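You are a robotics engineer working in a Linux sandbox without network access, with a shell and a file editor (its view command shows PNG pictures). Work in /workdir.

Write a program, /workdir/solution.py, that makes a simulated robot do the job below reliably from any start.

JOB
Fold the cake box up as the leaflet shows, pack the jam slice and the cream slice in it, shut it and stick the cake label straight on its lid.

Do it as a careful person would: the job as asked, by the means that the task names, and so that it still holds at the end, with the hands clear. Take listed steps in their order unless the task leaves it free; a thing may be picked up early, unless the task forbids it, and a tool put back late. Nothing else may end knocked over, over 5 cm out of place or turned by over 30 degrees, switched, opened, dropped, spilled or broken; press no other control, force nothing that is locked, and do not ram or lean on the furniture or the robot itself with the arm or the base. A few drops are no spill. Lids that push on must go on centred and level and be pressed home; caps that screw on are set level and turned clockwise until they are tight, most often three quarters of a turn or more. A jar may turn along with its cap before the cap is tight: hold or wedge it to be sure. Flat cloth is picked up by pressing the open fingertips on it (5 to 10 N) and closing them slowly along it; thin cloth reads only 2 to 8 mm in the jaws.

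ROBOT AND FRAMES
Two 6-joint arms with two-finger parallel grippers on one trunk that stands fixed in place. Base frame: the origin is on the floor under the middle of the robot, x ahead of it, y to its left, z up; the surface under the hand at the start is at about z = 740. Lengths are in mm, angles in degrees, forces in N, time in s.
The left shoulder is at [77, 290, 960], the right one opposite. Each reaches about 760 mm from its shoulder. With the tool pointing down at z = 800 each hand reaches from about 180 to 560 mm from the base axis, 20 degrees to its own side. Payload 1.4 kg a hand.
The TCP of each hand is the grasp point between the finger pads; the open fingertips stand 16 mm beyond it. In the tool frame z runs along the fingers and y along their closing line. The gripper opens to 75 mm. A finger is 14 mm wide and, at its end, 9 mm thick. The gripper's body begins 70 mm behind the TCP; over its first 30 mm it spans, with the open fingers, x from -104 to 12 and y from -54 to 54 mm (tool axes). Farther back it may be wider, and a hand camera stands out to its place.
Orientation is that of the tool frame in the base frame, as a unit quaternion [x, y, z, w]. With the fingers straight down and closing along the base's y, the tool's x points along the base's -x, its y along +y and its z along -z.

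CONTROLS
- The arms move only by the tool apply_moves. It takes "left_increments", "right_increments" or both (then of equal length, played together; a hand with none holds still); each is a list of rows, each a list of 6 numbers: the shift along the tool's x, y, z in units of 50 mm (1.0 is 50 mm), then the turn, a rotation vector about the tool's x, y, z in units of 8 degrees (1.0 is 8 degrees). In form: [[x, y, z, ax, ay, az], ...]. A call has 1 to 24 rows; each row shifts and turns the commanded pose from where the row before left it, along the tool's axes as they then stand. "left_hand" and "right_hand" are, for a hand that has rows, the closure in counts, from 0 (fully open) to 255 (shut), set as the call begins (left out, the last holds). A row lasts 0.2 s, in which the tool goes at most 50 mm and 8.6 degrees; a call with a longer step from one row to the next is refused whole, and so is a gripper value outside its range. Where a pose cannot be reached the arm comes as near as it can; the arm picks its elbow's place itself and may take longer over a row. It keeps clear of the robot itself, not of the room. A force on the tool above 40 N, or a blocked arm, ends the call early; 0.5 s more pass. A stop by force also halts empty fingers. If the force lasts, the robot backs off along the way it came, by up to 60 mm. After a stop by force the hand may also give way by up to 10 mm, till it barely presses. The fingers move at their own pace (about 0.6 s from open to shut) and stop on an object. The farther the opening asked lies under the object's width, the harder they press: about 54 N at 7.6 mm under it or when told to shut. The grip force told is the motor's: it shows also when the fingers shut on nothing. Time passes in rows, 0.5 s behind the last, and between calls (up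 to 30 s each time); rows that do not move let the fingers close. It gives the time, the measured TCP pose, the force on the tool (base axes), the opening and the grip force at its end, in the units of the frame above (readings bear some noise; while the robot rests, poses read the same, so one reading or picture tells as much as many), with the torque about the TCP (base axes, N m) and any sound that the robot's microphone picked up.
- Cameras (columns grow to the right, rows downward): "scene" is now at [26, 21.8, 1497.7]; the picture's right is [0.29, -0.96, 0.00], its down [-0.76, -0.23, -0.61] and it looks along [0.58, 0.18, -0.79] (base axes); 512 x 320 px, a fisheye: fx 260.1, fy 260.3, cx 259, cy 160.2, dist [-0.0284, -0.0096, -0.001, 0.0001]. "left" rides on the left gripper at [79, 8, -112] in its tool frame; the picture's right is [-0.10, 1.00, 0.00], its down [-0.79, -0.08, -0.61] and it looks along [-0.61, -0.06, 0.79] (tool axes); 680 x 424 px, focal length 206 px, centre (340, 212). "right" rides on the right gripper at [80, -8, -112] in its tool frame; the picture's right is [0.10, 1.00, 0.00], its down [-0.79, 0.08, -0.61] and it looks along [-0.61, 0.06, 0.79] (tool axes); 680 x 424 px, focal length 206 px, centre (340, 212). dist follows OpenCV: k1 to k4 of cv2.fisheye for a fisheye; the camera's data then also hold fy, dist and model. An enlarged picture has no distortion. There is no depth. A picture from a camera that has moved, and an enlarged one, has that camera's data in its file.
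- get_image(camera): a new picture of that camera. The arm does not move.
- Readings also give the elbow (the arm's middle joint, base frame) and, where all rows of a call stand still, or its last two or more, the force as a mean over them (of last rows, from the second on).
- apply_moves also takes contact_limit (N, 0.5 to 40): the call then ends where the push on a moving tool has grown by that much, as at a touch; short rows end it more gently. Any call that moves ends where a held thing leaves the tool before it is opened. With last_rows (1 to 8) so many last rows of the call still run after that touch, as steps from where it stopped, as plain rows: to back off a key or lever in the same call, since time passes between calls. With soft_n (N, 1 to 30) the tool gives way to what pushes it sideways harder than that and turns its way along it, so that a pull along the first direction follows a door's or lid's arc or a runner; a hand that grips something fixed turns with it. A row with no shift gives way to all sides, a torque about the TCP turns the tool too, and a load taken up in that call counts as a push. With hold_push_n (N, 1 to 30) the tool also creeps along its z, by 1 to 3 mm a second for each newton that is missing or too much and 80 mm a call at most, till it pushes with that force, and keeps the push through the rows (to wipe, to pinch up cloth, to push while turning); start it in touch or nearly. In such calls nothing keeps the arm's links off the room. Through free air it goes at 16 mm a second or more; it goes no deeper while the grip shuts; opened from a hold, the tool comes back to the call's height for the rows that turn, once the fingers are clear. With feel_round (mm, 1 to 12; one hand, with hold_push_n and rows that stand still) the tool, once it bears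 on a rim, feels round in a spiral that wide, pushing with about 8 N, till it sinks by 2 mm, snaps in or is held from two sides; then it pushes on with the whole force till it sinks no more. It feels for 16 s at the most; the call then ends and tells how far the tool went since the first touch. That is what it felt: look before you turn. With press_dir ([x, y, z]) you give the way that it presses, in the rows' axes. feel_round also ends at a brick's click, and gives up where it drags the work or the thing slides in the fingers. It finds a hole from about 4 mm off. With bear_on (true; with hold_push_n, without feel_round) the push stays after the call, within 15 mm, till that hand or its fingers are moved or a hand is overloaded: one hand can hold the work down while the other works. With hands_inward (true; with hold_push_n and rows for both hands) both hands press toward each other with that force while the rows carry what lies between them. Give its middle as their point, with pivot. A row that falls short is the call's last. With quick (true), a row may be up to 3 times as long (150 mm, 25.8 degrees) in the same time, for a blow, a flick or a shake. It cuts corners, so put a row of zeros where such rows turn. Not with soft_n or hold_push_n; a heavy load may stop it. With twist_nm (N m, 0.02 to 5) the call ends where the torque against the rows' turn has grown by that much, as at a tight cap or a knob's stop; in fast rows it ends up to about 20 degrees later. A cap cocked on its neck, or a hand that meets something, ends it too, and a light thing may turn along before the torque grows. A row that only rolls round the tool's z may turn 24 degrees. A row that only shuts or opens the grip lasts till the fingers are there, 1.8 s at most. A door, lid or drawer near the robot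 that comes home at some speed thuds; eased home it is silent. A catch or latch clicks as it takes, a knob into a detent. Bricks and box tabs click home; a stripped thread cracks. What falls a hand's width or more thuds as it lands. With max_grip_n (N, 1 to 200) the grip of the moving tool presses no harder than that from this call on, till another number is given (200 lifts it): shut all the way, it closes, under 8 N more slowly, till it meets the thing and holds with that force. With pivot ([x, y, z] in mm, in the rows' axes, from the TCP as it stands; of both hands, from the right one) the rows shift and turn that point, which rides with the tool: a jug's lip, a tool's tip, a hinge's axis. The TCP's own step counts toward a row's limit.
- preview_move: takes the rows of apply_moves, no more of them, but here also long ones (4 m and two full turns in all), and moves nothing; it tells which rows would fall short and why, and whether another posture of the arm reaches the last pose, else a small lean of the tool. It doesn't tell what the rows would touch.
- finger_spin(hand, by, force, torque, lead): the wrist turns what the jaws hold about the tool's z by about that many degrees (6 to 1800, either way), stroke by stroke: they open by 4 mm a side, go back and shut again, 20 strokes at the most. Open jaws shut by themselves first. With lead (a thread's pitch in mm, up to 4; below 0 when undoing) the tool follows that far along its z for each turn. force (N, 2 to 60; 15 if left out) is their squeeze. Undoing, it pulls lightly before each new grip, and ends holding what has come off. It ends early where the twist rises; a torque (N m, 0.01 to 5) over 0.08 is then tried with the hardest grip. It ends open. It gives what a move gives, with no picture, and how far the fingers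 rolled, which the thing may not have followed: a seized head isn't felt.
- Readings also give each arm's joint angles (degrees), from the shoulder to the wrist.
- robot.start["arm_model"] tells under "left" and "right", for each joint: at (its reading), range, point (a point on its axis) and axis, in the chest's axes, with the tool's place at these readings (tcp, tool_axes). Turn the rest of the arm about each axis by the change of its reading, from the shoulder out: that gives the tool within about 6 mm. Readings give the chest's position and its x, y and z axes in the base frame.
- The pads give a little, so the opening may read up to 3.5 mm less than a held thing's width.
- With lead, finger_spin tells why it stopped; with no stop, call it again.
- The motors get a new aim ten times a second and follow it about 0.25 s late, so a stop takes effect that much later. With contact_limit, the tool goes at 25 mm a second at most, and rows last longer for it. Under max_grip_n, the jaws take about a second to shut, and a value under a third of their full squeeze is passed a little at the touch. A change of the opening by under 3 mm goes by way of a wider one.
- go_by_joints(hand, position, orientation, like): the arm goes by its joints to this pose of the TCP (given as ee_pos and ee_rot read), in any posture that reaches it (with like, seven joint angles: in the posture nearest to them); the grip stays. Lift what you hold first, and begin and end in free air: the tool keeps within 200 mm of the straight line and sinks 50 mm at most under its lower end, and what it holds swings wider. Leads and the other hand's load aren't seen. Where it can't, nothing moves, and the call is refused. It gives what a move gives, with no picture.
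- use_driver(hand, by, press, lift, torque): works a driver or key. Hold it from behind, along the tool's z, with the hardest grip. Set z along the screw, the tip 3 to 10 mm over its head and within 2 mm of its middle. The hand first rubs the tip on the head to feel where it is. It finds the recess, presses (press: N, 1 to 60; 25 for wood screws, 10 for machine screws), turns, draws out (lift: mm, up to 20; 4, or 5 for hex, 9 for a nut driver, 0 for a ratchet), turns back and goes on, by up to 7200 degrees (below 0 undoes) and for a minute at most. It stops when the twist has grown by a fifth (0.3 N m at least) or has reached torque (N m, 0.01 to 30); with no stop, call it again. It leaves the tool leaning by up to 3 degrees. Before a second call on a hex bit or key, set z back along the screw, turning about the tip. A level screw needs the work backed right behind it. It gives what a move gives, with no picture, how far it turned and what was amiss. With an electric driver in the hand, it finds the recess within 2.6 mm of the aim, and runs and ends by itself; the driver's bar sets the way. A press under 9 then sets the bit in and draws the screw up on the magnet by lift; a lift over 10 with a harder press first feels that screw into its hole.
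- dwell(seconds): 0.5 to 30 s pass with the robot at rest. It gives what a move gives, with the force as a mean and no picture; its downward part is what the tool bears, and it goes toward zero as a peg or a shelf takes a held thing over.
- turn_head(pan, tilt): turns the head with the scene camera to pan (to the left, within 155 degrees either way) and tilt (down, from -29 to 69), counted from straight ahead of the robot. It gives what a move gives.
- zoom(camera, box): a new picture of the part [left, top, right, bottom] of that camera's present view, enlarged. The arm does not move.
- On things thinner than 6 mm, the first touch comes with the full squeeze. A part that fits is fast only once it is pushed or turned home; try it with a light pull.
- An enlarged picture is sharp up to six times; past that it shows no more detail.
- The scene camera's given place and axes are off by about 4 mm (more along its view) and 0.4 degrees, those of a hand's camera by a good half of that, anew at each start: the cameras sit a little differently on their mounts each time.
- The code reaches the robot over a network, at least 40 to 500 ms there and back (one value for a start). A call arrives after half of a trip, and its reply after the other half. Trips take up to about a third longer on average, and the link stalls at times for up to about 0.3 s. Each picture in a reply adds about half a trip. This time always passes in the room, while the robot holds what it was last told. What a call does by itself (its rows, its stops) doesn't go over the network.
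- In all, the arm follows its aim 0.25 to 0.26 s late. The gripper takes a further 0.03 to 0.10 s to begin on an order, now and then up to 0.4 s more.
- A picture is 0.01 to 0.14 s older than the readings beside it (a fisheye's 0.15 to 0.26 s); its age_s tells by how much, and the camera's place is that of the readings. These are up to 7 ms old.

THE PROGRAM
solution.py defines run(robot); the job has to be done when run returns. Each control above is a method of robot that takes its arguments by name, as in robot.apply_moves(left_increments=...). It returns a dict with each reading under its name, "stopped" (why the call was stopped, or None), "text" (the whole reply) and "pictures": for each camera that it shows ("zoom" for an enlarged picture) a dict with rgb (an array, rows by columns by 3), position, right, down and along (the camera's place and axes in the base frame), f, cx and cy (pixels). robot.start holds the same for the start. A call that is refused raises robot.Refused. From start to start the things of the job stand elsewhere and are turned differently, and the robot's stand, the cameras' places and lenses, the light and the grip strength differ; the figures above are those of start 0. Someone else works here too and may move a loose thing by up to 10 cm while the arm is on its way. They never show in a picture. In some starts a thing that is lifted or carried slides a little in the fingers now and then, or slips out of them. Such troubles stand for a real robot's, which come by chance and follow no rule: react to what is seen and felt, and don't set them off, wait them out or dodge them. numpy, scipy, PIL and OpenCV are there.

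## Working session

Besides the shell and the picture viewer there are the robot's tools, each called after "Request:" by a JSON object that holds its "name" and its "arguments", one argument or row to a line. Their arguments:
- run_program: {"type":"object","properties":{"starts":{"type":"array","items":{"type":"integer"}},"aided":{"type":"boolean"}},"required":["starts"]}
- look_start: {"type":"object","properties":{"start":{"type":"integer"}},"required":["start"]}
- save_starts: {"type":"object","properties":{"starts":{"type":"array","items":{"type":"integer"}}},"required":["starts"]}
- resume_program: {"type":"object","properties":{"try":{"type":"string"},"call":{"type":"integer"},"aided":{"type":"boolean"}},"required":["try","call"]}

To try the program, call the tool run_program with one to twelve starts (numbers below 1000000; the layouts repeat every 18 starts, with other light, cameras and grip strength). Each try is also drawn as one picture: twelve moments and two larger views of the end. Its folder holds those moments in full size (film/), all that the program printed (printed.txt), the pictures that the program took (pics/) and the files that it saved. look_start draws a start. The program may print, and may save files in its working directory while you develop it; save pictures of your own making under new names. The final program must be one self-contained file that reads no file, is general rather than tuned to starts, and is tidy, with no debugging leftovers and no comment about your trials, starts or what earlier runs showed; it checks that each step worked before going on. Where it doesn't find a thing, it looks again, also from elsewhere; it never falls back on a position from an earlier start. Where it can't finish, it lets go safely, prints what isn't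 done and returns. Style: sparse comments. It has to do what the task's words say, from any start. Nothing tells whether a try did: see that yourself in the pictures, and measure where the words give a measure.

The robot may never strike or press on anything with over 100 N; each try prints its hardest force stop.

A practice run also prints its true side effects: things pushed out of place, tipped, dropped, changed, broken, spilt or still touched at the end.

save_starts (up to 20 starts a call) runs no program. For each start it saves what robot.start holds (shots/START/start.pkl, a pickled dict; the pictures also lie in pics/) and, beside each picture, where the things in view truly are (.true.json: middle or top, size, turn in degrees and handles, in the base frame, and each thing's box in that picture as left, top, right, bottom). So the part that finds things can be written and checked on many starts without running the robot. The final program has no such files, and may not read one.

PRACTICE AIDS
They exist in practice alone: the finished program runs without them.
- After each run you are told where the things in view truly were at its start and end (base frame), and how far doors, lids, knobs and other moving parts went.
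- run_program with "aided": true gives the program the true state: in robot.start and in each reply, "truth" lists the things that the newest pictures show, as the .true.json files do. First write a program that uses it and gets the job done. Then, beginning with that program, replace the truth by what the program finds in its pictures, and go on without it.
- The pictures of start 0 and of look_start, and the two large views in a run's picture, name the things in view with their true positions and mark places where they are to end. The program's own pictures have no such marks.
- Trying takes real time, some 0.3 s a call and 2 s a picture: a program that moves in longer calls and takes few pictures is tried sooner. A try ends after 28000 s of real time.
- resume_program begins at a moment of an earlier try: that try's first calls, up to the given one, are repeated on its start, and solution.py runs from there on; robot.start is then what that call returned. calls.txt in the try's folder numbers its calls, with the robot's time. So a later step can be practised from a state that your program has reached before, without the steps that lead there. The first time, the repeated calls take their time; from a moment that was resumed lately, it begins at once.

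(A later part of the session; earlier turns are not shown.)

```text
truly, parts that move: cake box right front ear turns from 90 (shut) to 0 (open) degrees: -0 at the start, -51.8 to 172 on the way, 89.3 at the end; cake box left front ear turns from 90 (shut) to 0 (open) degrees: -0 at the start, -51.8 to 172 on the way, 89.3 at the end; cake box right outer wall turns from 90 (shut) to 0 (open) degrees: -0 at the start, -0.4 to 90.1 on the way, 89.4 at the end; cake box right wall top turns from 90 (shut) to 0 (open) degrees: -0 at the start, -0 to 148.5 on the way, 91.7 at the end; cake box front wall turns from 90 (shut) to 0 (open) degrees: 0 at the start, 0 to 157.1 on the way, 86.7 at the end; cake box right inner wall turns from 90 (shut) to 0 (open) degrees: -0 at the start, -0.3 to 103.2 on the way, 87.5 at the end; cake box left outer wall turns from 90 (shut) to 0 (open) degrees: -0 at the start, -0.3 to 90 on the way, 89.4 at the end; cake box left wall top turns from 90 (shut) to 0 (open) degrees: -0 at the start, -0 to 146.1 on the way, 90.2 at the end
558; 806; ; make_room@43: the jam slice is not in the fingers

start 212: the program ran to its end; ended at 1060 s after 640 calls; force stops 0; side effects: none; picture: runs/097_start212/film.png
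truly, at the start (base frame, mm): cake box middle [442.0, 21.0, 741.0], turned -96.0 degrees; jam slice middle [642.0, 169.0, 753.0], turned 116.0 degrees; cake box inside top [446.0, 21.0, 742.0], turned -96.0 degrees; cream slice middle [507.0, 240.0, 755.0], turned -115.0 degrees; cake label middle [554.0, -288.0, 815.0], turned -89.0 degrees; cake box right front ear middle [362.0, -74.0, 741.0], turned to -0.0 degrees (shut 90.0, open 0.0); cake box right outer wall middle [431.0, -90.0, 741.0], turned to -0.0 degrees (shut 90.0, open 0.0); cake box right wall top middle [428.0, -118.0, 741.0], turned to -0.0 degrees (shut 90.0, open 0.0); cake box right inner wall middle [425.0, -146.0, 741.0], turned to -0.0 degrees (shut 90.0, open 0.0); cake box front wall middle [371.0, 29.0, 741.0], turned to -0.0 degrees (shut 90.0, open 0.0); cake box left front ear middle [383.0, 131.0, 741.0], turned to -0.0 degrees (shut 90.0, open 0.0); cake box right back ear middle [501.0, -88.0, 741.0], turned to 0.0 degrees (shut 90.0, open 0.0); cake box left outer wall middle [453.0, 133.0, 741.0], turned to -0.0 degrees (shut 90.0, open 0.0); cake box left wall top middle [456.0, 161.0, 741.0], turned to -0.0 degrees (shut 90.0, open 0.0); cake box left inner wall middle [459.0, 188.0, 741.0], turned to -0.0 degrees (shut 90.0, open 0.0); cake box back wall middle [514.0, 14.0, 741.0], turned to 0.0 degrees (shut 90.0, open 0.0)
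truly, at the end (base frame, mm): cake box middle [357.0, 180.0, 741.0], turned -78.0 degrees; jam slice middle [371.0, 139.0, 755.0], turned 178.0 degrees; cake box inside top [361.0, 181.0, 742.0], turned -78.0 degrees; cream slice middle [347.0, 204.0, 755.0], turned 10.0 degrees; cake label middle [359.0, 157.0, 792.0], turned -81.0 degrees; cake box left wall top middle [340.0, 262.0, 793.0], turned to 90.2 degrees (shut 90.0, open 0.0); cake box left lid wing middle [343.0, 254.0, 772.0], turned to 99.0 degrees (shut 90.0, open 0.0); cake box left front ear middle [313.0, 257.0, 766.0], turned to 89.3 degrees (shut 90.0, open 0.0); cake box left outer wall middle [339.0, 265.0, 767.0], turned to 89.5 degrees (shut 90.0, open 0.0); cake box left inner wall middle [340.0, 260.0, 768.0], turned to 89.0 degrees (shut 90.0, open 0.0); cake box lid middle [359.0, 181.0, 791.0], turned to 93.5 degrees (shut 90.0, open 0.0); cake box front wall middle [311.0, 171.0, 767.0], turned to 87.7 degrees (shut 90.0, open 0.0); cake box tuck flap middle [315.0, 171.0, 766.0], turned to 85.7 degrees (shut 90.0, open 0.0); cake box back wall middle [402.0, 190.0, 767.0], turned to 89.1 degrees (shut 90.0, open 0.0); cake box right wall top middle [374.0, 98.0, 793.0], turned to 91.1 degrees (shut 90.0, open 0.0); cake box right lid wing middle [375.0, 107.0, 772.0], turned to 95.6 degrees (shut 90.0, open 0.0)
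truly, parts that move: cake box right front ear turns from 90 (shut) to 0 (open) degrees: -0 at the start, -49.1 to 172 on the way, 89.3 at the end; cake box right outer wall turns from 90 (shut) to 0 (open) degrees: -0 at the start, -0.1 to 90.4 on the way, 89.5 at the end; cake box right wall top turns from 90 (shut) to 0 (open) degrees: -0 at the start, -0 to 150.2 on the way, 91.1 at the end; cake box right inner wall turns from 90 (shut) to 0 (open) degrees: -0 at the start, -1.2 to 106.6 on the way, 88.1 at the end; cake box front wall turns from 90 (shut) to 0 (open) degrees: -0 at the start, -0 to 156.3 on the way, 87.7 at the end; cake box left front ear turns from 90 (shut) to 0 (open) degrees: -0 at the start, -49.1 to 172 on the way, 89.3 at the end; cake box right back ear turns from 90 (shut) to 0 (open) degrees: 0 at the start, -15.3 to 171.6 on the way, 89.4 at the end; cake box left outer wall turns from 90 (shut) to 0 (open) degrees: -0 at the start, -0.2 to 90 on the way, 89.5 at the end
640; 1060; ; shut_lid@495: the tuck flap has missed the box

start 214: the program ran to its end; ended at 848 s after 546 calls; force stops 0; side effects: none; picture: runs/097_start214/film.png
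truly, at the start (base frame, mm): cake box middle [403.0, 99.0, 741.0], turned -80.0 degrees; jam slice middle [377.0, 354.0, 753.0], turned 61.0 degrees; cake box inside top [407.0, 100.0, 742.0], turned -80.0 degrees; cream slice middle [541.0, 383.0, 753.0], turned 16.0 degrees; cake label middle [378.0, -337.0, 815.0], turned -83.0 degrees; cake box left front ear middle [316.0, 188.0, 741.0], turned to -0.0 degrees (shut 90.0, open 0.0); cake box left inner wall middle [373.0, 264.0, 741.0], turned to -0.0 degrees (shut 90.0, open 0.0); cake box left wall top middle [378.0, 237.0, 741.0], turned to -0.0 degrees (shut 90.0, open 0.0); cake box left outer wall middle [383.0, 209.0, 741.0], turned to -0.0 degrees (shut 90.0, open 0.0); cake box right front ear middle [353.0, -15.0, 741.0], turned to -0.0 degrees (shut 90.0, open 0.0); cake box left back ear middle [454.0, 213.0, 741.0], turned to 0.0 degrees (shut 90.0, open 0.0); cake box front wall middle [333.0, 86.0, 741.0], turned to 0.0 degrees (shut 90.0, open 0.0); cake box right outer wall middle [423.0, -11.0, 741.0], turned to -0.0 degrees (shut 90.0, open 0.0); cake box right wall top middle [428.0, -39.0, 741.0], turned to -0.0 degrees (shut 90.0, open 0.0); cake box right inner wall middle [433.0, -66.0, 741.0], turned to -0.0 degrees (shut 90.0, open 0.0); cake box back wall middle [474.0, 112.0, 741.0], turned to -0.0 degrees (shut 90.0, open 0.0)
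truly, at the end (base frame, mm): cake box middle [329.0, -175.0, 741.0], turned -121.0 degrees; jam slice middle [314.0, -197.0, 755.0], turned -31.0 degrees; cake box inside top [333.0, -177.0, 742.0], turned -121.0 degrees; cream slice middle [346.0, -147.0, 755.0], turned -30.0 degrees; cake label middle [378.0, -337.0, 815.0], turned -83.0 degrees; cake box right lid wing middle [332.0, -263.0, 842.0], turned to 100.2 degrees (shut 90.0, open 0.0); cake box tuck flap middle [382.0, -206.0, 895.0], turned to 61.2 degrees (shut 90.0, open 0.0); cake box right wall top middle [287.0, -248.0, 793.0], turned to 90.6 degrees (shut 90.0, open 0.0); cake box lid middle [385.0, -208.0, 836.0], turned to -10.5 degrees (shut 90.0, open 0.0); cake box right back ear middle [312.0, -262.0, 767.0], turned to 89.3 degrees (shut 90.0, open 0.0); cake box right outer wall middle [286.0, -250.0, 767.0], turned to 89.4 degrees (shut 90.0, open 0.0); cake box right inner wall middle [288.0, -245.0, 768.0], turned to 88.6 degrees (shut 90.0, open 0.0); cake box right front ear middle [263.0, -233.0, 766.0], turned to 89.3 degrees (shut 90.0, open 0.0); cake box back wall middle [371.0, -200.0, 767.0], turned to 84.1 degrees (shut 90.0, open 0.0); cake box left lid wing middle [407.0, -135.0, 842.0], turned to 98.8 degrees (shut 90.0, open 0.0); label feeder middle [426.0, -331.0, 777.0], turned -83.0 degrees
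truly, parts that move: cake box left front ear turns from 90 (shut) to 0 (open) degrees: -0 at the start, -42.7 to 172 on the way, 89.3 at the end; cake box left inner wall turns from 90 (shut) to 0 (open) degrees: -0 at the start, -0 to 106.2 on the way, 87 at the end; cake box left wall top turns from 90 (shut) to 0 (open) degrees: -0 at the start, -0 to 142.1 on the way, 92.2 at the end; cake box left outer wall turns from 90 (shut) to 0 (open) degrees: -0 at the start, -0.1 to 90.5 on the way, 89.4 at the end; cake box right front ear turns from 90 (shut) to 0 (open) degrees: -0 at the start, -42.7 to 172 on the way, 89.3 at the end; cake box left back ear turns from 90 (shut) to 0 (open) degrees: 0 at the start, -34.8 to 172 on the way, 89.3 at the end; cake box front wall turns from 90 (shut) to 0 (open) degrees: 0 at the start, 0 to 154.4 on the way, 86.9 at the end; cake box right outer wall turns from 90 (shut) to 0 (open) degrees: -0 at the start, -0.1 to 90.2 on the way, 89.4 at the end
546; 835; ; shut_lid@489: the tuck flap has missed the box; shut_lid@529: a move was cut short; shut_lid@546: the tuck flap has missed the box; Not done: shutting the box, sticking the label on (the tuck flap has missed the box)

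start 215: the program ran to its end; ended at 1010 s after 627 calls; force stops 0; side effects: none; picture: runs/097_start215/film.png
truly, at the start (base frame, mm): cake box middle [383.0, -158.0, 741.0], turned -83.0 degrees; jam slice middle [549.0, 160.0, 753.0], turned 99.0 degrees; cake box inside top [387.0, -158.0, 742.0], turned -83.0 degrees; cream slice middle [303.0, 168.0, 753.0], turned 44.0 degrees; cake label middle [427.0, -468.0, 815.0], turned -89.0 degrees; cake box right front ear middle [325.0, -269.0, 741.0], turned to -0.0 degrees (shut 90.0, open 0.0); cake box right wall top middle [400.0, -297.0, 741.0], turned to -0.0 degrees (shut 90.0, open 0.0); cake box right inner wall middle [403.0, -325.0, 741.0], turned to -0.0 degrees (shut 90.0, open 0.0); cake box right outer wall middle [396.0, -269.0, 741.0], turned to -0.0 degrees (shut 90.0, open 0.0); cake box left inner wall middle [362.0, 9.0, 741.0], turned to -0.0 degrees (shut 90.0, open 0.0); cake box left wall top middle [366.0, -19.0, 741.0], turned to -0.0 degrees (shut 90.0, open 0.0); cake box left front ear middle [300.0, -64.0, 741.0], turned to -0.0 degrees (shut 90.0, open 0.0); cake box left outer wall middle [369.0, -47.0, 741.0], turned to -0.0 degrees (shut 90.0, open 0.0); cake box right back ear middle [465.0, -252.0, 741.0], turned to 0.0 degrees (shut 90.0, open 0.0); cake box front wall middle [311.0, -167.0, 741.0], turned to 0.0 degrees (shut 90.0, open 0.0); label feeder middle [475.0, -467.0, 777.0], turned -89.0 degrees
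truly, at the end (base frame, mm): cream slice middle [357.0, -59.0, 755.0], turned 167.0 degrees; cake label middle [338.0, -109.0, 792.0], turned -105.0 degrees; cake box right wall top middle [324.0, -170.0, 793.0], turned to 91.6 degrees (shut 90.0, open 0.0); cake box right outer wall middle [324.0, -172.0, 767.0], turned to 89.5 degrees (shut 90.0, open 0.0); cake box right inner wall middle [325.0, -167.0, 768.0], turned to 87.6 degrees (shut 90.0, open 0.0); cake box right lid wing middle [328.0, -161.0, 772.0], turned to 98.9 degrees (shut 90.0, open 0.0); cake box right front ear middle [298.0, -163.0, 766.0], turned to 89.4 degrees (shut 90.0, open 0.0); cake box lid middle [346.0, -89.0, 791.0], turned to 92.6 degrees (shut 90.0, open 0.0); cake box back wall middle [390.0, -101.0, 767.0], turned to 90.1 degrees (shut 90.0, open 0.0); cake box tuck flap middle [303.0, -78.0, 766.0], turned to 86.8 degrees (shut 90.0, open 0.0); cake box front wall middle [300.0, -77.0, 767.0], turned to 88.2 degrees (shut 90.0, open 0.0); label feeder middle [475.0, -467.0, 777.0], turned -89.0 degrees; cake box left wall top middle [366.0, -8.0, 793.0], turned to 96.4 degrees (shut 90.0, open 0.0); cake box left lid wing middle [365.0, -17.0, 772.0], turned to 99.2 degrees (shut 90.0, open 0.0); cake box left inner wall middle [366.0, -11.0, 767.0], turned to 82.7 degrees (shut 90.0, open 0.0); cake box left outer wall middle [367.0, -6.0, 767.0], turned to 89.5 degrees (shut 90.0, open 0.0)
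truly, parts that move: cake box right front ear turns from 90 (shut) to 0 (open) degrees: -0 at the start, -46.9 to 172 on the way, 89.4 at the end; cake box right wall top turns from 90 (shut) to 0 (open) degrees: -0 at the start, -0 to 146.4 on the way, 91.6 at the end; cake box right inner wall turns from 90 (shut) to 0 (open) degrees: -0 at the start, -0 to 106.8 on the way, 87.6 at the end; cake box right outer wall turns from 90 (shut) to 0 (open) degrees: -0 at the start, -0.3 to 90.1 on the way, 89.5 at the end; cake box left inner wall turns from 90 (shut) to 0 (open) degrees: -0 at the start, -0 to 104.1 on the way, 82.7 at the end; cake box left wall top turns from 90 (shut) to 0 (open) degrees: -0 at the start, -0 to 145.3 on the way, 96.4 at the end; cake box left front ear turns from 90 (shut) to 0 (open) degrees: -0 at the start, -46.9 to 172 on the way, 89.4 at the end; cake box left outer wall turns from 90 (shut) to 0 (open) degrees: -0 at the start, -0.3 to 90.2 on the way, 89.5 at the end
627; 1009; ; shut_lid@497: the tuck flap has missed the box

start 216: the program ran to its end; ended at 899 s after 559 calls; force stops 0; side effects: none; picture: runs/097_start216/film.png
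truly, at the start (base frame, mm): cake box middle [426.0, -38.0, 741.0], turned -120.0 degrees; jam slice middle [343.0, 174.0, 753.0], turned -146.0 degrees; cake box inside top [430.0, -40.0, 742.0], turned -120.0 degrees; cream slice middle [386.0, 272.0, 753.0], turned -6.0 degrees; cake label middle [473.0, -425.0, 815.0], turned -106.0 degrees; cake box right front ear middle [314.0, -93.0, 741.0], turned to -0.0 degrees (shut 90.0, open 0.0); cake box right outer wall middle [371.0, -135.0, 741.0], turned to -0.0 degrees (shut 90.0, open 0.0); cake box right wall top middle [357.0, -160.0, 741.0], turned to -0.0 degrees (shut 90.0, open 0.0); cake box right inner wall middle [343.0, -184.0, 741.0], turned to -0.0 degrees (shut 90.0, open 0.0); cake box left front ear middle [416.0, 86.0, 741.0], turned to -0.0 degrees (shut 90.0, open 0.0); cake box front wall middle [364.0, -2.0, 741.0], turned to 0.0 degrees (shut 90.0, open 0.0); cake box right back ear middle [436.0, -162.0, 741.0], turned to 0.0 degrees (shut 90.0, open 0.0); cake box left outer wall middle [481.0, 60.0, 741.0], turned to -0.0 degrees (shut 90.0, open 0.0); cake box back wall middle [489.0, -73.0, 741.0], turned to -0.0 degrees (shut 90.0, open 0.0); cake box left wall top middle [495.0, 84.0, 741.0], turned to -0.0 degrees (shut 90.0, open 0.0); cake box left inner wall middle [509.0, 108.0, 741.0], turned to -0.0 degrees (shut 90.0, open 0.0)
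truly, at the end (base frame, mm): cake box middle [338.0, -119.0, 741.0], turned -91.0 degrees; jam slice middle [335.0, -144.0, 755.0], turned 178.0 degrees; cake box inside top [342.0, -119.0, 742.0], turned -91.0 degrees; cream slice middle [339.0, -83.0, 755.0], turned 5.0 degrees; cake label middle [473.0, -425.0, 815.0], turned -106.0 degrees; cake box right lid wing middle [372.0, -194.0, 839.0], turned to 100.0 degrees (shut 90.0, open 0.0); cake box right wall top middle [337.0, -203.0, 793.0], turned to 88.4 degrees (shut 90.0, open 0.0); cake box right front ear middle [309.0, -202.0, 766.0], turned to 89.3 degrees (shut 90.0, open 0.0); cake box right outer wall middle [337.0, -205.0, 767.0], turned to 89.4 degrees (shut 90.0, open 0.0); cake box right inner wall middle [337.0, -200.0, 768.0], turned to 90.8 degrees (shut 90.0, open 0.0); cake box tuck flap middle [373.0, -120.0, 894.0], turned to 60.8 degrees (shut 90.0, open 0.0); cake box lid middle [392.0, -120.0, 838.0], turned to 4.4 degrees (shut 90.0, open 0.0); cake box front wall middle [291.0, -118.0, 767.0], turned to 87.1 degrees (shut 90.0, open 0.0); cake box back wall middle [387.0, -120.0, 767.0], turned to 83.8 degrees (shut 90.0, open 0.0); cake box left lid wing middle [374.0, -45.0, 839.0], turned to 97.3 degrees (shut 90.0, open 0.0); cake box left wall top middle [340.0, -35.0, 793.0], turned to 93.5 degrees (shut 90.0, open 0.0)
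truly, parts that move: cake box right front ear turns from 90 (shut) to 0 (open) degrees: -0 at the start, -54.4 to 172 on the way, 89.3 at the end; cake box right outer wall turns from 90 (shut) to 0 (open) degrees: -0 at the start, -0.7 to 90.4 on the way, 89.4 at the end; cake box right wall top turns from 90 (shut) to 0 (open) degrees: -0 at the start, -0 to 151.9 on the way, 88.4 at the end; cake box right inner wall turns from 90 (shut) to 0 (open) degrees: -0 at the start, -2.4 to 113.5 on the way, 90.8 at the end; cake box left front ear turns from 90 (shut) to 0 (open) degrees: -0 at the start, -54.4 to 172 on the way, 89.3 at the end; cake box front wall turns from 90 (shut) to 0 (open) degrees: 0 at the start, 0 to 157.9 on the way, 87.1 at the end; cake box right back ear turns from 90 (shut) to 0 (open) degrees: 0 at the start, -19 to 172 on the way, 89.3 at the end; cake box left outer wall turns from 90 (shut) to 0 (open) degrees: -0 at the start, -0.1 to 90.1 on the way, 89.4 at the end
559; 898; ; shut_lid@492: the tuck flap has missed the box; shut_lid@531: a move was cut short; shut_lid@555: a move was cut short; Not done: shutting the box, sticking the label on (a move was cut short)

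start 217: the program ran to its end; ended at 977 s after 525 calls; force stops 0; side effects: none; picture: runs/097_start217/film.png
truly, at the start (base frame, mm): cake box middle [476.0, -134.0, 741.0], turned -90.0 degrees; jam slice middle [411.0, 244.0, 753.0], turned 110.0 degrees; cake box inside top [480.0, -134.0, 742.0], turned -90.0 degrees; cream slice middle [523.0, 289.0, 753.0], turned -120.0 degrees; cake label middle [497.0, -486.0, 815.0], turned -68.0 degrees; cake box right front ear middle [406.0, -237.0, 741.0], turned to -0.0 degrees (shut 90.0, open 0.0); cake box front wall middle [404.0, -134.0, 741.0], turned to 0.0 degrees (shut 90.0, open 0.0); cake box right outer wall middle [477.0, -246.0, 741.0], turned to -0.0 degrees (shut 90.0, open 0.0); cake box right wall top middle [477.0, -274.0, 741.0], turned to -0.0 degrees (shut 90.0, open 0.0); cake box right inner wall middle [477.0, -302.0, 741.0], turned to -0.0 degrees (shut 90.0, open 0.0); cake box left front ear middle [405.0, -31.0, 741.0], turned to -0.0 degrees (shut 90.0, open 0.0); cake box right back ear middle [547.0, -236.0, 741.0], turned to 0.0 degrees (shut 90.0, open 0.0); cake box back wall middle [548.0, -133.0, 741.0], turned to -0.0 degrees (shut 90.0, open 0.0); cake box left outer wall middle [475.0, -22.0, 741.0], turned to -0.0 degrees (shut 90.0, open 0.0); cake box left wall top middle [475.0, 6.0, 741.0], turned to -0.0 degrees (shut 90.0, open 0.0); cake box left inner wall middle [474.0, 34.0, 741.0], turned to -0.0 degrees (shut 90.0, open 0.0)
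truly, at the end (base frame, mm): cake box middle [373.0, -71.0, 741.0], turned -112.0 degrees; jam slice middle [360.0, -96.0, 755.0], turned 158.0 degrees; cake box inside top [377.0, -73.0, 742.0], turned -112.0 degrees; cream slice middle [380.0, -42.0, 755.0], turned 160.0 degrees; cake label middle [497.0, -486.0, 815.0], turned -68.0 degrees; cake box right lid wing middle [390.0, -158.0, 842.0], turned to 100.1 degrees (shut 90.0, open 0.0); cake box right wall top middle [341.0, -149.0, 793.0], turned to 90.8 degrees (shut 90.0, open 0.0); cake box right outer wall middle [340.0, -151.0, 767.0], turned to 89.4 degrees (shut 90.0, open 0.0); cake box right inner wall middle [342.0, -146.0, 768.0], turned to 88.4 degrees (shut 90.0, open 0.0); cake box right front ear middle [316.0, -138.0, 766.0], turned to 89.3 degrees (shut 90.0, open 0.0); cake box tuck flap middle [433.0, -96.0, 894.0], turned to 62.4 degrees (shut 90.0, open 0.0); cake box lid middle [434.0, -96.0, 835.0], turned to -13.7 degrees (shut 90.0, open 0.0); cake box back wall middle [418.0, -90.0, 767.0], turned to 84.3 degrees (shut 90.0, open 0.0); cake box front wall middle [329.0, -53.0, 767.0], turned to 87.0 degrees (shut 90.0, open 0.0); cake box left lid wing middle [447.0, -20.0, 842.0], turned to 97.9 degrees (shut 90.0, open 0.0); cake box left front ear middle [379.0, 17.0, 766.0], turned to 89.3 degrees (shut 90.0, open 0.0)
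truly, parts that move: cake box right front ear turns from 90 (shut) to 0 (open) degrees: -0 at the start, -37.9 to 172 on the way, 89.3 at the end; cake box front wall turns from 90 (shut) to 0 (open) degrees: 0 at the start, 0 to 153.6 on the way, 87 at the end; cake box right outer wall turns from 90 (shut) to 0 (open) degrees: -0 at the start, -0.3 to 89.9 on the way, 89.4 at the end; cake box right wall top turns from 90 (shut) to 0 (open) degrees: -0 at the start, -0 to 145.7 on the way, 90.8 at the end; cake box right inner wall turns from 90 (shut) to 0 (open) degrees: -0 at the start, -0.3 to 105 on the way, 88.4 at the end; cake box left front ear turns from 90 (shut) to 0 (open) degrees: -0 at the start, -37.9 to 172 on the way, 89.3 at the end; cake box right back ear turns from 90 (shut) to 0 (open) degrees: 0 at the start, -18.2 to 171.8 on the way, 89.3 at the end; cake box back wall turns from 90 (shut) to 0 (open) degrees: -0 at the start, -0.1 to 152.1 on the way, 84.3 at the end
525; 971; ; shut_lid@473: the tuck flap has missed the box; shut_lid@513: a move was cut short; shut_lid@525: the tuck flap has missed the box; Not done: shutting the box, sticking the label on (the tuck flap has missed the box)

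start 221: the program ran to its end; ended at 614 s after 332 calls; force stops 1, the hardest at 40 N; side effects: bx box right side is still touched; bx box right roll is still touched; bx box right inner is still touched; picture: runs/097_start221/film.png
truly, at the start (base frame, mm): cake box middle [320.0, -40.0, 741.0], turned -117.0 degrees; jam slice middle [238.0, 159.0, 753.0], turned -88.0 degrees; cake box inside top [323.0, -42.0, 742.0], turned -117.0 degrees; cream slice middle [375.0, 386.0, 753.0], turned 69.0 degrees; cake label middle [353.0, -340.0, 815.0], turned -98.0 degrees; cake box right back ear middle [335.0, -164.0, 741.0], turned to 0.0 degrees (shut 90.0, open 0.0); cake box left front ear middle [305.0, 84.0, 741.0], turned to -0.0 degrees (shut 90.0, open 0.0); cake box right outer wall middle [269.0, -139.0, 741.0], turned to -0.0 degrees (shut 90.0, open 0.0); cake box back wall middle [384.0, -73.0, 741.0], turned to -0.0 degrees (shut 90.0, open 0.0); cake box right wall top middle [256.0, -165.0, 741.0], turned to -0.0 degrees (shut 90.0, open 0.0); cake box left wall top middle [384.0, 85.0, 741.0], turned to -0.0 degrees (shut 90.0, open 0.0); cake box left inner wall middle [397.0, 109.0, 741.0], turned to -0.0 degrees (shut 90.0, open 0.0); cake box left outer wall middle [371.0, 60.0, 741.0], turned to -0.0 degrees (shut 90.0, open 0.0); cake box right inner wall middle [243.0, -189.0, 741.0], turned to -0.0 degrees (shut 90.0, open 0.0); cake box right lid wing middle [403.0, -192.0, 741.0], turned to 0.0 degrees (shut 90.0, open 0.0); cake box right front ear middle [210.0, -99.0, 741.0], turned to -0.0 degrees (shut 90.0, open 0.0)
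truly, at the end (base frame, mm): cake box middle [278.0, -239.0, 848.0], turned -70.0 degrees; jam slice middle [469.0, 333.0, 753.0], turned 0.0 degrees; cake box inside top [282.0, -238.0, 847.0], turned -70.0 degrees; cream slice middle [375.0, 386.0, 753.0], turned 69.0 degrees; cake label middle [353.0, -340.0, 815.0], turned -98.0 degrees; cake box right outer wall middle [309.0, -305.0, 929.0], turned to 31.4 degrees (shut 90.0, open 0.0); cake box right front ear middle [279.0, -278.0, 931.0], turned to 92.0 degrees (shut 90.0, open 0.0); cake box right inner wall middle [320.0, -286.0, 955.0], turned to 98.9 degrees (shut 90.0, open 0.0); cake box right wall top middle [319.0, -311.0, 954.0], turned to 7.0 degrees (shut 90.0, open 0.0); cake box right back ear middle [342.0, -277.0, 909.0], turned to 90.8 degrees (shut 90.0, open 0.0); cake box front wall middle [240.0, -220.0, 883.0], turned to 84.1 degrees (shut 90.0, open 0.0); cake box back wall middle [337.0, -222.0, 844.0], turned to 68.0 degrees (shut 90.0, open 0.0); cake box right lid wing middle [418.0, -243.0, 903.0], turned to 99.6 degrees (shut 90.0, open 0.0); cake box lid middle [395.0, -203.0, 841.0], turned to -64.0 degrees (shut 90.0, open 0.0); label feeder middle [401.0, -347.0, 777.0], turned -98.0 degrees; cake box left front ear middle [206.0, -150.0, 817.0], turned to -24.1 degrees (shut 90.0, open 0.0)
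truly, parts that move: cake box right back ear turns from 90 (shut) to 0 (open) degrees: 0 at the start, -25.7 to 172 on the way, 90.8 at the end; cake box left front ear turns from 90 (shut) to 0 (open) degrees: -0 at the start, -41.1 to 0.1 on the way, -24.1 at the end; cake box right outer wall turns from 90 (shut) to 0 (open) degrees: -0 at the start, -0.9 to 85.2 on the way, 31.4 at the end; cake box back wall turns from 90 (shut) to 0 (open) degrees: -0 at the start, -0.1 to 155.1 on the way, 68 at the end; cake box right wall top turns from 90 (shut) to 0 (open) degrees: -0 at the start, -2.7 to 149.5 on the way, 7 at the end; cake box left wall top turns from 90 (shut) to 0 (open) degrees: -0 at the start, -0 to 142.9 on the way, 75.4 at the end; cake box left inner wall turns from 90 (shut) to 0 (open) degrees: -0 at the start, -0 to 20.3 on the way, 6.8 at the end; cake box left outer wall turns from 90 (shut) to 0 (open) degrees: -0 at the start, -0.1 to 3.2 on the way, 1.6 at the end
332; 537; ; side_wall@314: the box is not clear to see; side_wall@323: the box is not clear to see; side_wall@332: the box is not clear to see; Not done: folding the box, packing the slices, shutting the box, sticking the label on (the box is not clear to see)

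start 222: the program ran to its end; ended at 961 s after 608 calls; force stops 0; side effects: none; picture: runs/097_start222/film.png
truly, at the start (base frame, mm): cake box middle [459.0, -125.0, 741.0], turned -57.0 degrees; jam slice middle [643.0, 74.0, 755.0], turned -158.0 degrees; cake box inside top [462.0, -123.0, 742.0], turned -57.0 degrees; cream slice middle [425.0, 264.0, 753.0], turned 128.0 degrees; cake label middle [480.0, -500.0, 815.0], turned -75.0 degrees; cake box front wall middle [399.0, -164.0, 741.0], turned to -0.0 degrees (shut 90.0, open 0.0); cake box left inner wall middle [368.0, 16.0, 741.0], turned to 0.0 degrees (shut 90.0, open 0.0); cake box left front ear middle [344.0, -76.0, 741.0], turned to -0.0 degrees (shut 90.0, open 0.0); cake box left wall top middle [383.0, -7.0, 741.0], turned to 0.0 degrees (shut 90.0, open 0.0); cake box right front ear middle [456.0, -250.0, 741.0], turned to -0.0 degrees (shut 90.0, open 0.0); cake box left outer wall middle [398.0, -31.0, 741.0], turned to 0.0 degrees (shut 90.0, open 0.0); cake box left back ear middle [462.0, 0.0, 741.0], turned to 0.0 degrees (shut 90.0, open 0.0); cake box right outer wall middle [520.0, -219.0, 741.0], turned to -0.0 degrees (shut 90.0, open 0.0); cake box right wall top middle [535.0, -243.0, 741.0], turned to -0.0 degrees (shut 90.0, open 0.0); cake box back wall middle [520.0, -86.0, 741.0], turned to -0.0 degrees (shut 90.0, open 0.0); cake box left lid wing middle [528.0, 34.0, 741.0], turned to 0.0 degrees (shut 90.0, open 0.0)
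truly, at the end (base frame, mm): cake box middle [374.0, -123.0, 741.0], turned -152.0 degrees; jam slice middle [360.0, -140.0, 755.0], turned 125.0 degrees; cake box inside top [376.0, -127.0, 742.0], turned -152.0 degrees; cream slice middle [398.0, -103.0, 755.0], turned 126.0 degrees; cake label middle [480.0, -500.0, 815.0], turned -75.0 degrees; cake box right lid wing middle [324.0, -187.0, 838.0], turned to 100.2 degrees (shut 90.0, open 0.0); cake box tuck flap middle [393.0, -159.0, 903.0], turned to 26.5 degrees (shut 90.0, open 0.0); cake box lid middle [398.0, -169.0, 837.0], turned to 8.3 degrees (shut 90.0, open 0.0); cake box right wall top middle [300.0, -162.0, 793.0], turned to 91.8 degrees (shut 90.0, open 0.0); cake box right back ear middle [314.0, -188.0, 767.0], turned to 89.3 degrees (shut 90.0, open 0.0); cake box right outer wall middle [298.0, -163.0, 767.0], turned to 89.4 degrees (shut 90.0, open 0.0); cake box right inner wall middle [302.0, -161.0, 768.0], turned to 87.4 degrees (shut 90.0, open 0.0); cake box back wall middle [397.0, -167.0, 767.0], turned to 82.9 degrees (shut 90.0, open 0.0); cake box left lid wing middle [456.0, -117.0, 838.0], turned to 96.9 degrees (shut 90.0, open 0.0); cake box front wall middle [351.0, -80.0, 766.0], turned to 82.7 degrees (shut 90.0, open 0.0); cake box left wall top middle [448.0, -84.0, 793.0], turned to 90.5 degrees (shut 90.0, open 0.0)
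truly, parts that move: cake box front wall turns from 90 (shut) to 0 (open) degrees: -0 at the start, -0 to 157.2 on the way, 82.7 at the end; cake box left inner wall turns from 90 (shut) to 0 (open) degrees: 0 at the start, -3.3 to 99.5 on the way, 88.7 at the end; cake box left front ear turns from 90 (shut) to 0 (open) degrees: -0 at the start, -52.3 to 172 on the way, 89.3 at the end; cake box left wall top turns from 90 (shut) to 0 (open) degrees: 0 at the start, 0 to 144.1 on the way, 90.5 at the end; cake box right front ear turns from 90 (shut) to 0 (open) degrees: -0 at the start, -52.3 to 172 on the way, 89.4 at the end; cake box left outer wall turns from 90 (shut) to 0 (open) degrees: 0 at the start, -0.1 to 89.6 on the way, 89.4 at the end; cake box left back ear turns from 90 (shut) to 0 (open) degrees: 0 at the start, -31.3 to 172 on the way, 89.3 at the end; cake box right outer wall turns from 90 (shut) to 0 (open) degrees: -0 at the start, -0.1 to 90.6 on the way, 89.4 at the end
608; 961; ; shut_lid@504: the tuck flap has missed the box; shut_lid@544: a move was cut short; shut_lid@600: a move was cut short; Not done: shutting the box, sticking the label on (a move was cut short)

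start 208: the program ran to its end; ended at 1016 s after 631 calls; force stops 1, the hardest at 40 N; side effects: none; picture: runs/097_start208/film.png
truly, at the start (base frame, mm): cake box middle [427.0, -31.0, 741.0], turned -57.0 degrees; jam slice middle [444.0, 287.0, 753.0], turned -169.0 degrees; cake box inside top [430.0, -29.0, 742.0], turned -57.0 degrees; cream slice middle [578.0, 171.0, 755.0], turned -43.0 degrees; cake label middle [336.0, -307.0, 815.0], turned -120.0 degrees; cake box left inner wall middle [336.0, 110.0, 741.0], turned to -0.0 degrees (shut 90.0, open 0.0); cake box left wall top middle [351.0, 87.0, 741.0], turned to -0.0 degrees (shut 90.0, open 0.0); cake box front wall middle [367.0, -70.0, 741.0], turned to -0.0 degrees (shut 90.0, open 0.0); cake box left outer wall middle [366.0, 63.0, 741.0], turned to 0.0 degrees (shut 90.0, open 0.0); cake box left front ear middle [312.0, 18.0, 741.0], turned to -0.0 degrees (shut 90.0, open 0.0); cake box right front ear middle [424.0, -156.0, 741.0], turned to -0.0 degrees (shut 90.0, open 0.0); cake box left back ear middle [430.0, 94.0, 741.0], turned to 0.0 degrees (shut 90.0, open 0.0); cake box right outer wall middle [488.0, -125.0, 741.0], turned to -0.0 degrees (shut 90.0, open 0.0); cake box left lid wing middle [496.0, 128.0, 741.0], turned to 0.0 degrees (shut 90.0, open 0.0); cake box right wall top middle [503.0, -149.0, 741.0], turned to -0.0 degrees (shut 90.0, open 0.0); label feeder middle [378.0, -330.0, 777.0], turned -120.0 degrees
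truly, at the end (base frame, mm): cake box middle [342.0, 108.0, 741.0], turned -74.0 degrees; cream slice middle [330.0, 133.0, 755.0], turned 17.0 degrees; cake label middle [351.0, 88.0, 792.0], turned -74.0 degrees; cake box left wall top middle [318.0, 189.0, 793.0], turned to 91.9 degrees (shut 90.0, open 0.0); label feeder middle [378.0, -330.0, 777.0], turned -120.0 degrees; cake box left outer wall middle [317.0, 191.0, 767.0], turned to 89.4 degrees (shut 90.0, open 0.0); cake box left lid wing middle [327.0, 183.0, 772.0], turned to 94.0 degrees (shut 90.0, open 0.0); cake box left back ear middle [346.0, 197.0, 767.0], turned to 89.3 degrees (shut 90.0, open 0.0); cake box left inner wall middle [319.0, 186.0, 768.0], turned to 87.3 degrees (shut 90.0, open 0.0); cake box left front ear middle [291.0, 181.0, 766.0], turned to 89.3 degrees (shut 90.0, open 0.0); cake box lid middle [349.0, 110.0, 791.0], turned to 99.7 degrees (shut 90.0, open 0.0); cake box back wall middle [389.0, 122.0, 767.0], turned to 82.9 degrees (shut 90.0, open 0.0); cake box tuck flap middle [303.0, 97.0, 766.0], turned to 78.8 degrees (shut 90.0, open 0.0); cake box front wall middle [296.0, 95.0, 767.0], turned to 86.5 degrees (shut 90.0, open 0.0); cake box right wall top middle [365.0, 28.0, 793.0], turned to 91.9 degrees (shut 90.0, open 0.0); cake box right lid wing middle [370.0, 38.0, 772.0], turned to 97.9 degrees (shut 90.0, open 0.0)
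truly, parts that move: cake box left inner wall turns from 90 (shut) to 0 (open) degrees: -0 at the start, -0.7 to 105.2 on the way, 87.3 at the end; cake box left wall top turns from 90 (shut) to 0 (open) degrees: -0 at the start, -0 to 146.5 on the way, 91.9 at the end; cake box front wall turns from 90 (shut) to 0 (open) degrees: -0 at the start, -0 to 157.6 on the way, 86.5 at the end; cake box left outer wall turns from 90 (shut) to 0 (open) degrees: 0 at the start, -0.4 to 90.1 on the way, 89.4 at the end; cake box left front ear turns from 90 (shut) to 0 (open) degrees: -0 at the start, -54 to 172 on the way, 89.3 at the end; cake box right front ear turns from 90 (shut) to 0 (open) degrees: -0 at the start, -54 to 172 on the way, 89.3 at the end; cake box left back ear turns from 90 (shut) to 0 (open) degrees: 0 at the start, -37.5 to 172 on the way, 89.3 at the end; cake box right outer wall turns from 90 (shut) to 0 (open) degrees: -0 at the start, -0.2 to 90.5 on the way, 89.4 at the end
631; 1015; ; shut_lid@496: the tuck flap has missed the box

start 209: the program ran to its end; ended at 1052 s after 678 calls; force stops 0; side effects: none; picture: runs/097_start209/film.png
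truly, at the start (base frame, mm): cake box middle [463.0, -60.0, 741.0], turned 103.0 degrees; jam slice middle [464.0, 190.0, 753.0], turned -115.0 degrees; cake box inside top [459.0, -61.0, 742.0], turned 103.0 degrees; cream slice middle [286.0, 113.0, 753.0], turned 99.0 degrees; cake label middle [452.0, -402.0, 815.0], turned -86.0 degrees; cake box left lid wing middle [345.0, -187.0, 741.0], turned to 0.0 degrees (shut 90.0, open 0.0); cake box left back ear middle [418.0, -176.0, 741.0], turned to 0.0 degrees (shut 90.0, open 0.0); cake box left wall top middle [495.0, -197.0, 741.0], turned to -0.0 degrees (shut 90.0, open 0.0); cake box left inner wall middle [501.0, -224.0, 741.0], turned to -0.0 degrees (shut 90.0, open 0.0); cake box left outer wall middle [488.0, -169.0, 741.0], turned to -0.0 degrees (shut 90.0, open 0.0); cake box right back ear middle [371.0, 24.0, 741.0], turned to 0.0 degrees (shut 90.0, open 0.0); cake box right inner wall middle [425.0, 103.0, 741.0], turned to -0.0 degrees (shut 90.0, open 0.0); cake box lid middle [324.0, -92.0, 741.0], turned to -0.0 degrees (shut 90.0, open 0.0); cake box right lid wing middle [301.0, 1.0, 741.0], turned to 0.0 degrees (shut 90.0, open 0.0); cake box right wall top middle [431.0, 76.0, 741.0], turned to -0.0 degrees (shut 90.0, open 0.0); cake box back wall middle [393.0, -77.0, 741.0], turned to -0.0 degrees (shut 90.0, open 0.0)
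truly, at the end (base frame, mm): cream slice middle [360.0, -42.0, 755.0], turned 164.0 degrees; cake label middle [342.0, -96.0, 792.0], turned -106.0 degrees; cake box right wall top middle [326.0, -155.0, 793.0], turned to 95.4 degrees (shut 90.0, open 0.0); cake box right outer wall middle [325.0, -157.0, 767.0], turned to 89.5 degrees (shut 90.0, open 0.0); cake box right inner wall middle [327.0, -152.0, 767.0], turned to 83.8 degrees (shut 90.0, open 0.0); cake box right lid wing middle [328.0, -147.0, 772.0], turned to 95.5 degrees (shut 90.0, open 0.0); cake box lid middle [349.0, -74.0, 791.0], turned to 91.2 degrees (shut 90.0, open 0.0); cake box back wall middle [393.0, -87.0, 767.0], turned to 91.5 degrees (shut 90.0, open 0.0); label feeder middle [500.0, -398.0, 777.0], turned -86.0 degrees; cake box tuck flap middle [306.0, -62.0, 766.0], turned to 88.3 degrees (shut 90.0, open 0.0); cake box front wall middle [304.0, -61.0, 767.0], turned to 88.1 degrees (shut 90.0, open 0.0); cake box left wall top middle [372.0, 6.0, 793.0], turned to 93.0 degrees (shut 90.0, open 0.0); cake box left outer wall middle [373.0, 9.0, 767.0], turned to 89.5 degrees (shut 90.0, open 0.0); cake box left inner wall middle [371.0, 4.0, 767.0], turned to 86.2 degrees (shut 90.0, open 0.0); cake box left lid wing middle [370.0, 0.0, 772.0], turned to 93.0 degrees (shut 90.0, open 0.0)
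truly, parts that move: cake box left lid wing turns from 90 (shut) to 0 (open) degrees: 0 at the start, 0 to 172 on the way, 93 at the end; cake box left back ear turns from 90 (shut) to 0 (open) degrees: 0 at the start, -28.2 to 172 on the way, 89.4 at the end; cake box left wall top turns from 90 (shut) to 0 (open) degrees: -0 at the start, -0 to 147.6 on the way, 93 at the end; cake box left inner wall turns from 90 (shut) to 0 (open) degrees: -0 at the start, -0.2 to 104.4 on the way, 86.2 at the end; cake box left outer wall turns from 90 (shut) to 0 (open) degrees: -0 at the start, -0.2 to 90.4 on the way, 89.5 at the end; cake box right back ear turns from 90 (shut) to 0 (open) degrees: 0 at the start, -10.8 to 171.8 on the way, 89.4 at the end; cake box right inner wall turns from 90 (shut) to 0 (open) degrees: -0 at the start, -2.1 to 106.5 on the way, 83.8 at the end; cake box lid turns from 90 (shut) to 0 (open) degrees: -0 at the start, -125.8 to 96.2 on the way, 91.2 at the end
678; 1051; ; side_flap@84: hinge rwt stands at 5 degrees; pack@427: the cream slice has been moved; shut_lid@545: the tuck flap has missed the box
```

```bash
cd /workdir; ls; ls dev; wc -l dev/f?.py dev/final_093.py solution.py; ls runs | grep 097
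```

```text
__pycache__
b.sh
dev
lg.sh
mk.sh
mont.py
pics
res.sh
runs
shots
solution.py
start0
v.sh
x.sh
bx.py
cal.py
cal1.py
cal2.py
cal3.py
cal4.py
cal5.py
cal6.py
cal7.py
cal8.py
calD.pkl
calE.pkl
card.py
cl0.py
cl1.py
cl2.py
cl3.py
cl4.py
coll1.py
coll2.py
coll3.py
coll4.py
coll5.py
collD.pkl
collM.pkl
collS.pkl
collx.npy
dbg.py
deck1.py
ds.py
e1.py
e10.py
e11.py
e12.py
e13.py
e14.py
e15.py
e16.py
e17.py
e18.py
e19.py
e2.py
e20.py
e21.py
e22.py
e23.py
e24.py
e25.py
e26.py
e27.py
e28.py
e29.py
e3.py
e30.py
e31.py
e32.py
e33.py
e34.py
e35.py
e36.py
e37.py
e38.py
e39.py
e4.py
e40.py
e41.py
e42.py
e43.py
e5.py
e6.py
e60.py
e61.py
e62.py
e63.py
e64.py
e65.py
e7.py
e8.py
e9.py
ed.py
f0.py
f0_089.py
f0_091.py
f0_093.py
f1.py
f1_089.py
f1_091.py
f1_093.py
f2.py
f2_087.py
f2_089.py
f2_091.py
f2_093.py
f3.py
f3_089.py
f3_091.py
f3_093.py
fake.py
fake2.py
fake3.py
fin.py
final_093.py
fr.py
fv.py
geo.py
geo2.py
ha.py
hl.py
hs.py
kin.py
kp.py
kp2.py
label0.py
lay.py
lb.py
lf.py
lh.py
lib0.py
lib1.py
lib2.py
lid.py
lk.py
lk2.py
lk3.py
ls.py
lt.py
lu.py
m1.py
m2.py
mk.py
mp.py
mq.py
mv.py
mv2.py
off.py
pk.py
recal.pkl
recal.py
rect.py
s1.py
s1_080.py
s1_old.py
s2.py
s3.py
s3_080.py
s3_083.py
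sag.py
sh.py
sol_083.py
sup.py
t_hold.py
tev.py
tr.py
trk.py
vis.py
vis0.py
wh.py
x0.py
x1.py
x2.py
x3.py
x4.py
   171 dev/f0.py
   325 dev/f1.py
   373 dev/f2.py
    47 dev/f3.py
   110 dev/fr.py
    10 dev/fv.py
  1910 dev/final_093.py
   975 solution.py
  3921 total
097_start208
097_start209
097_start212
097_start213
097_start214
097_start215
097_start216
097_start217
097_start220
097_start221
097_start222
097_start3
```

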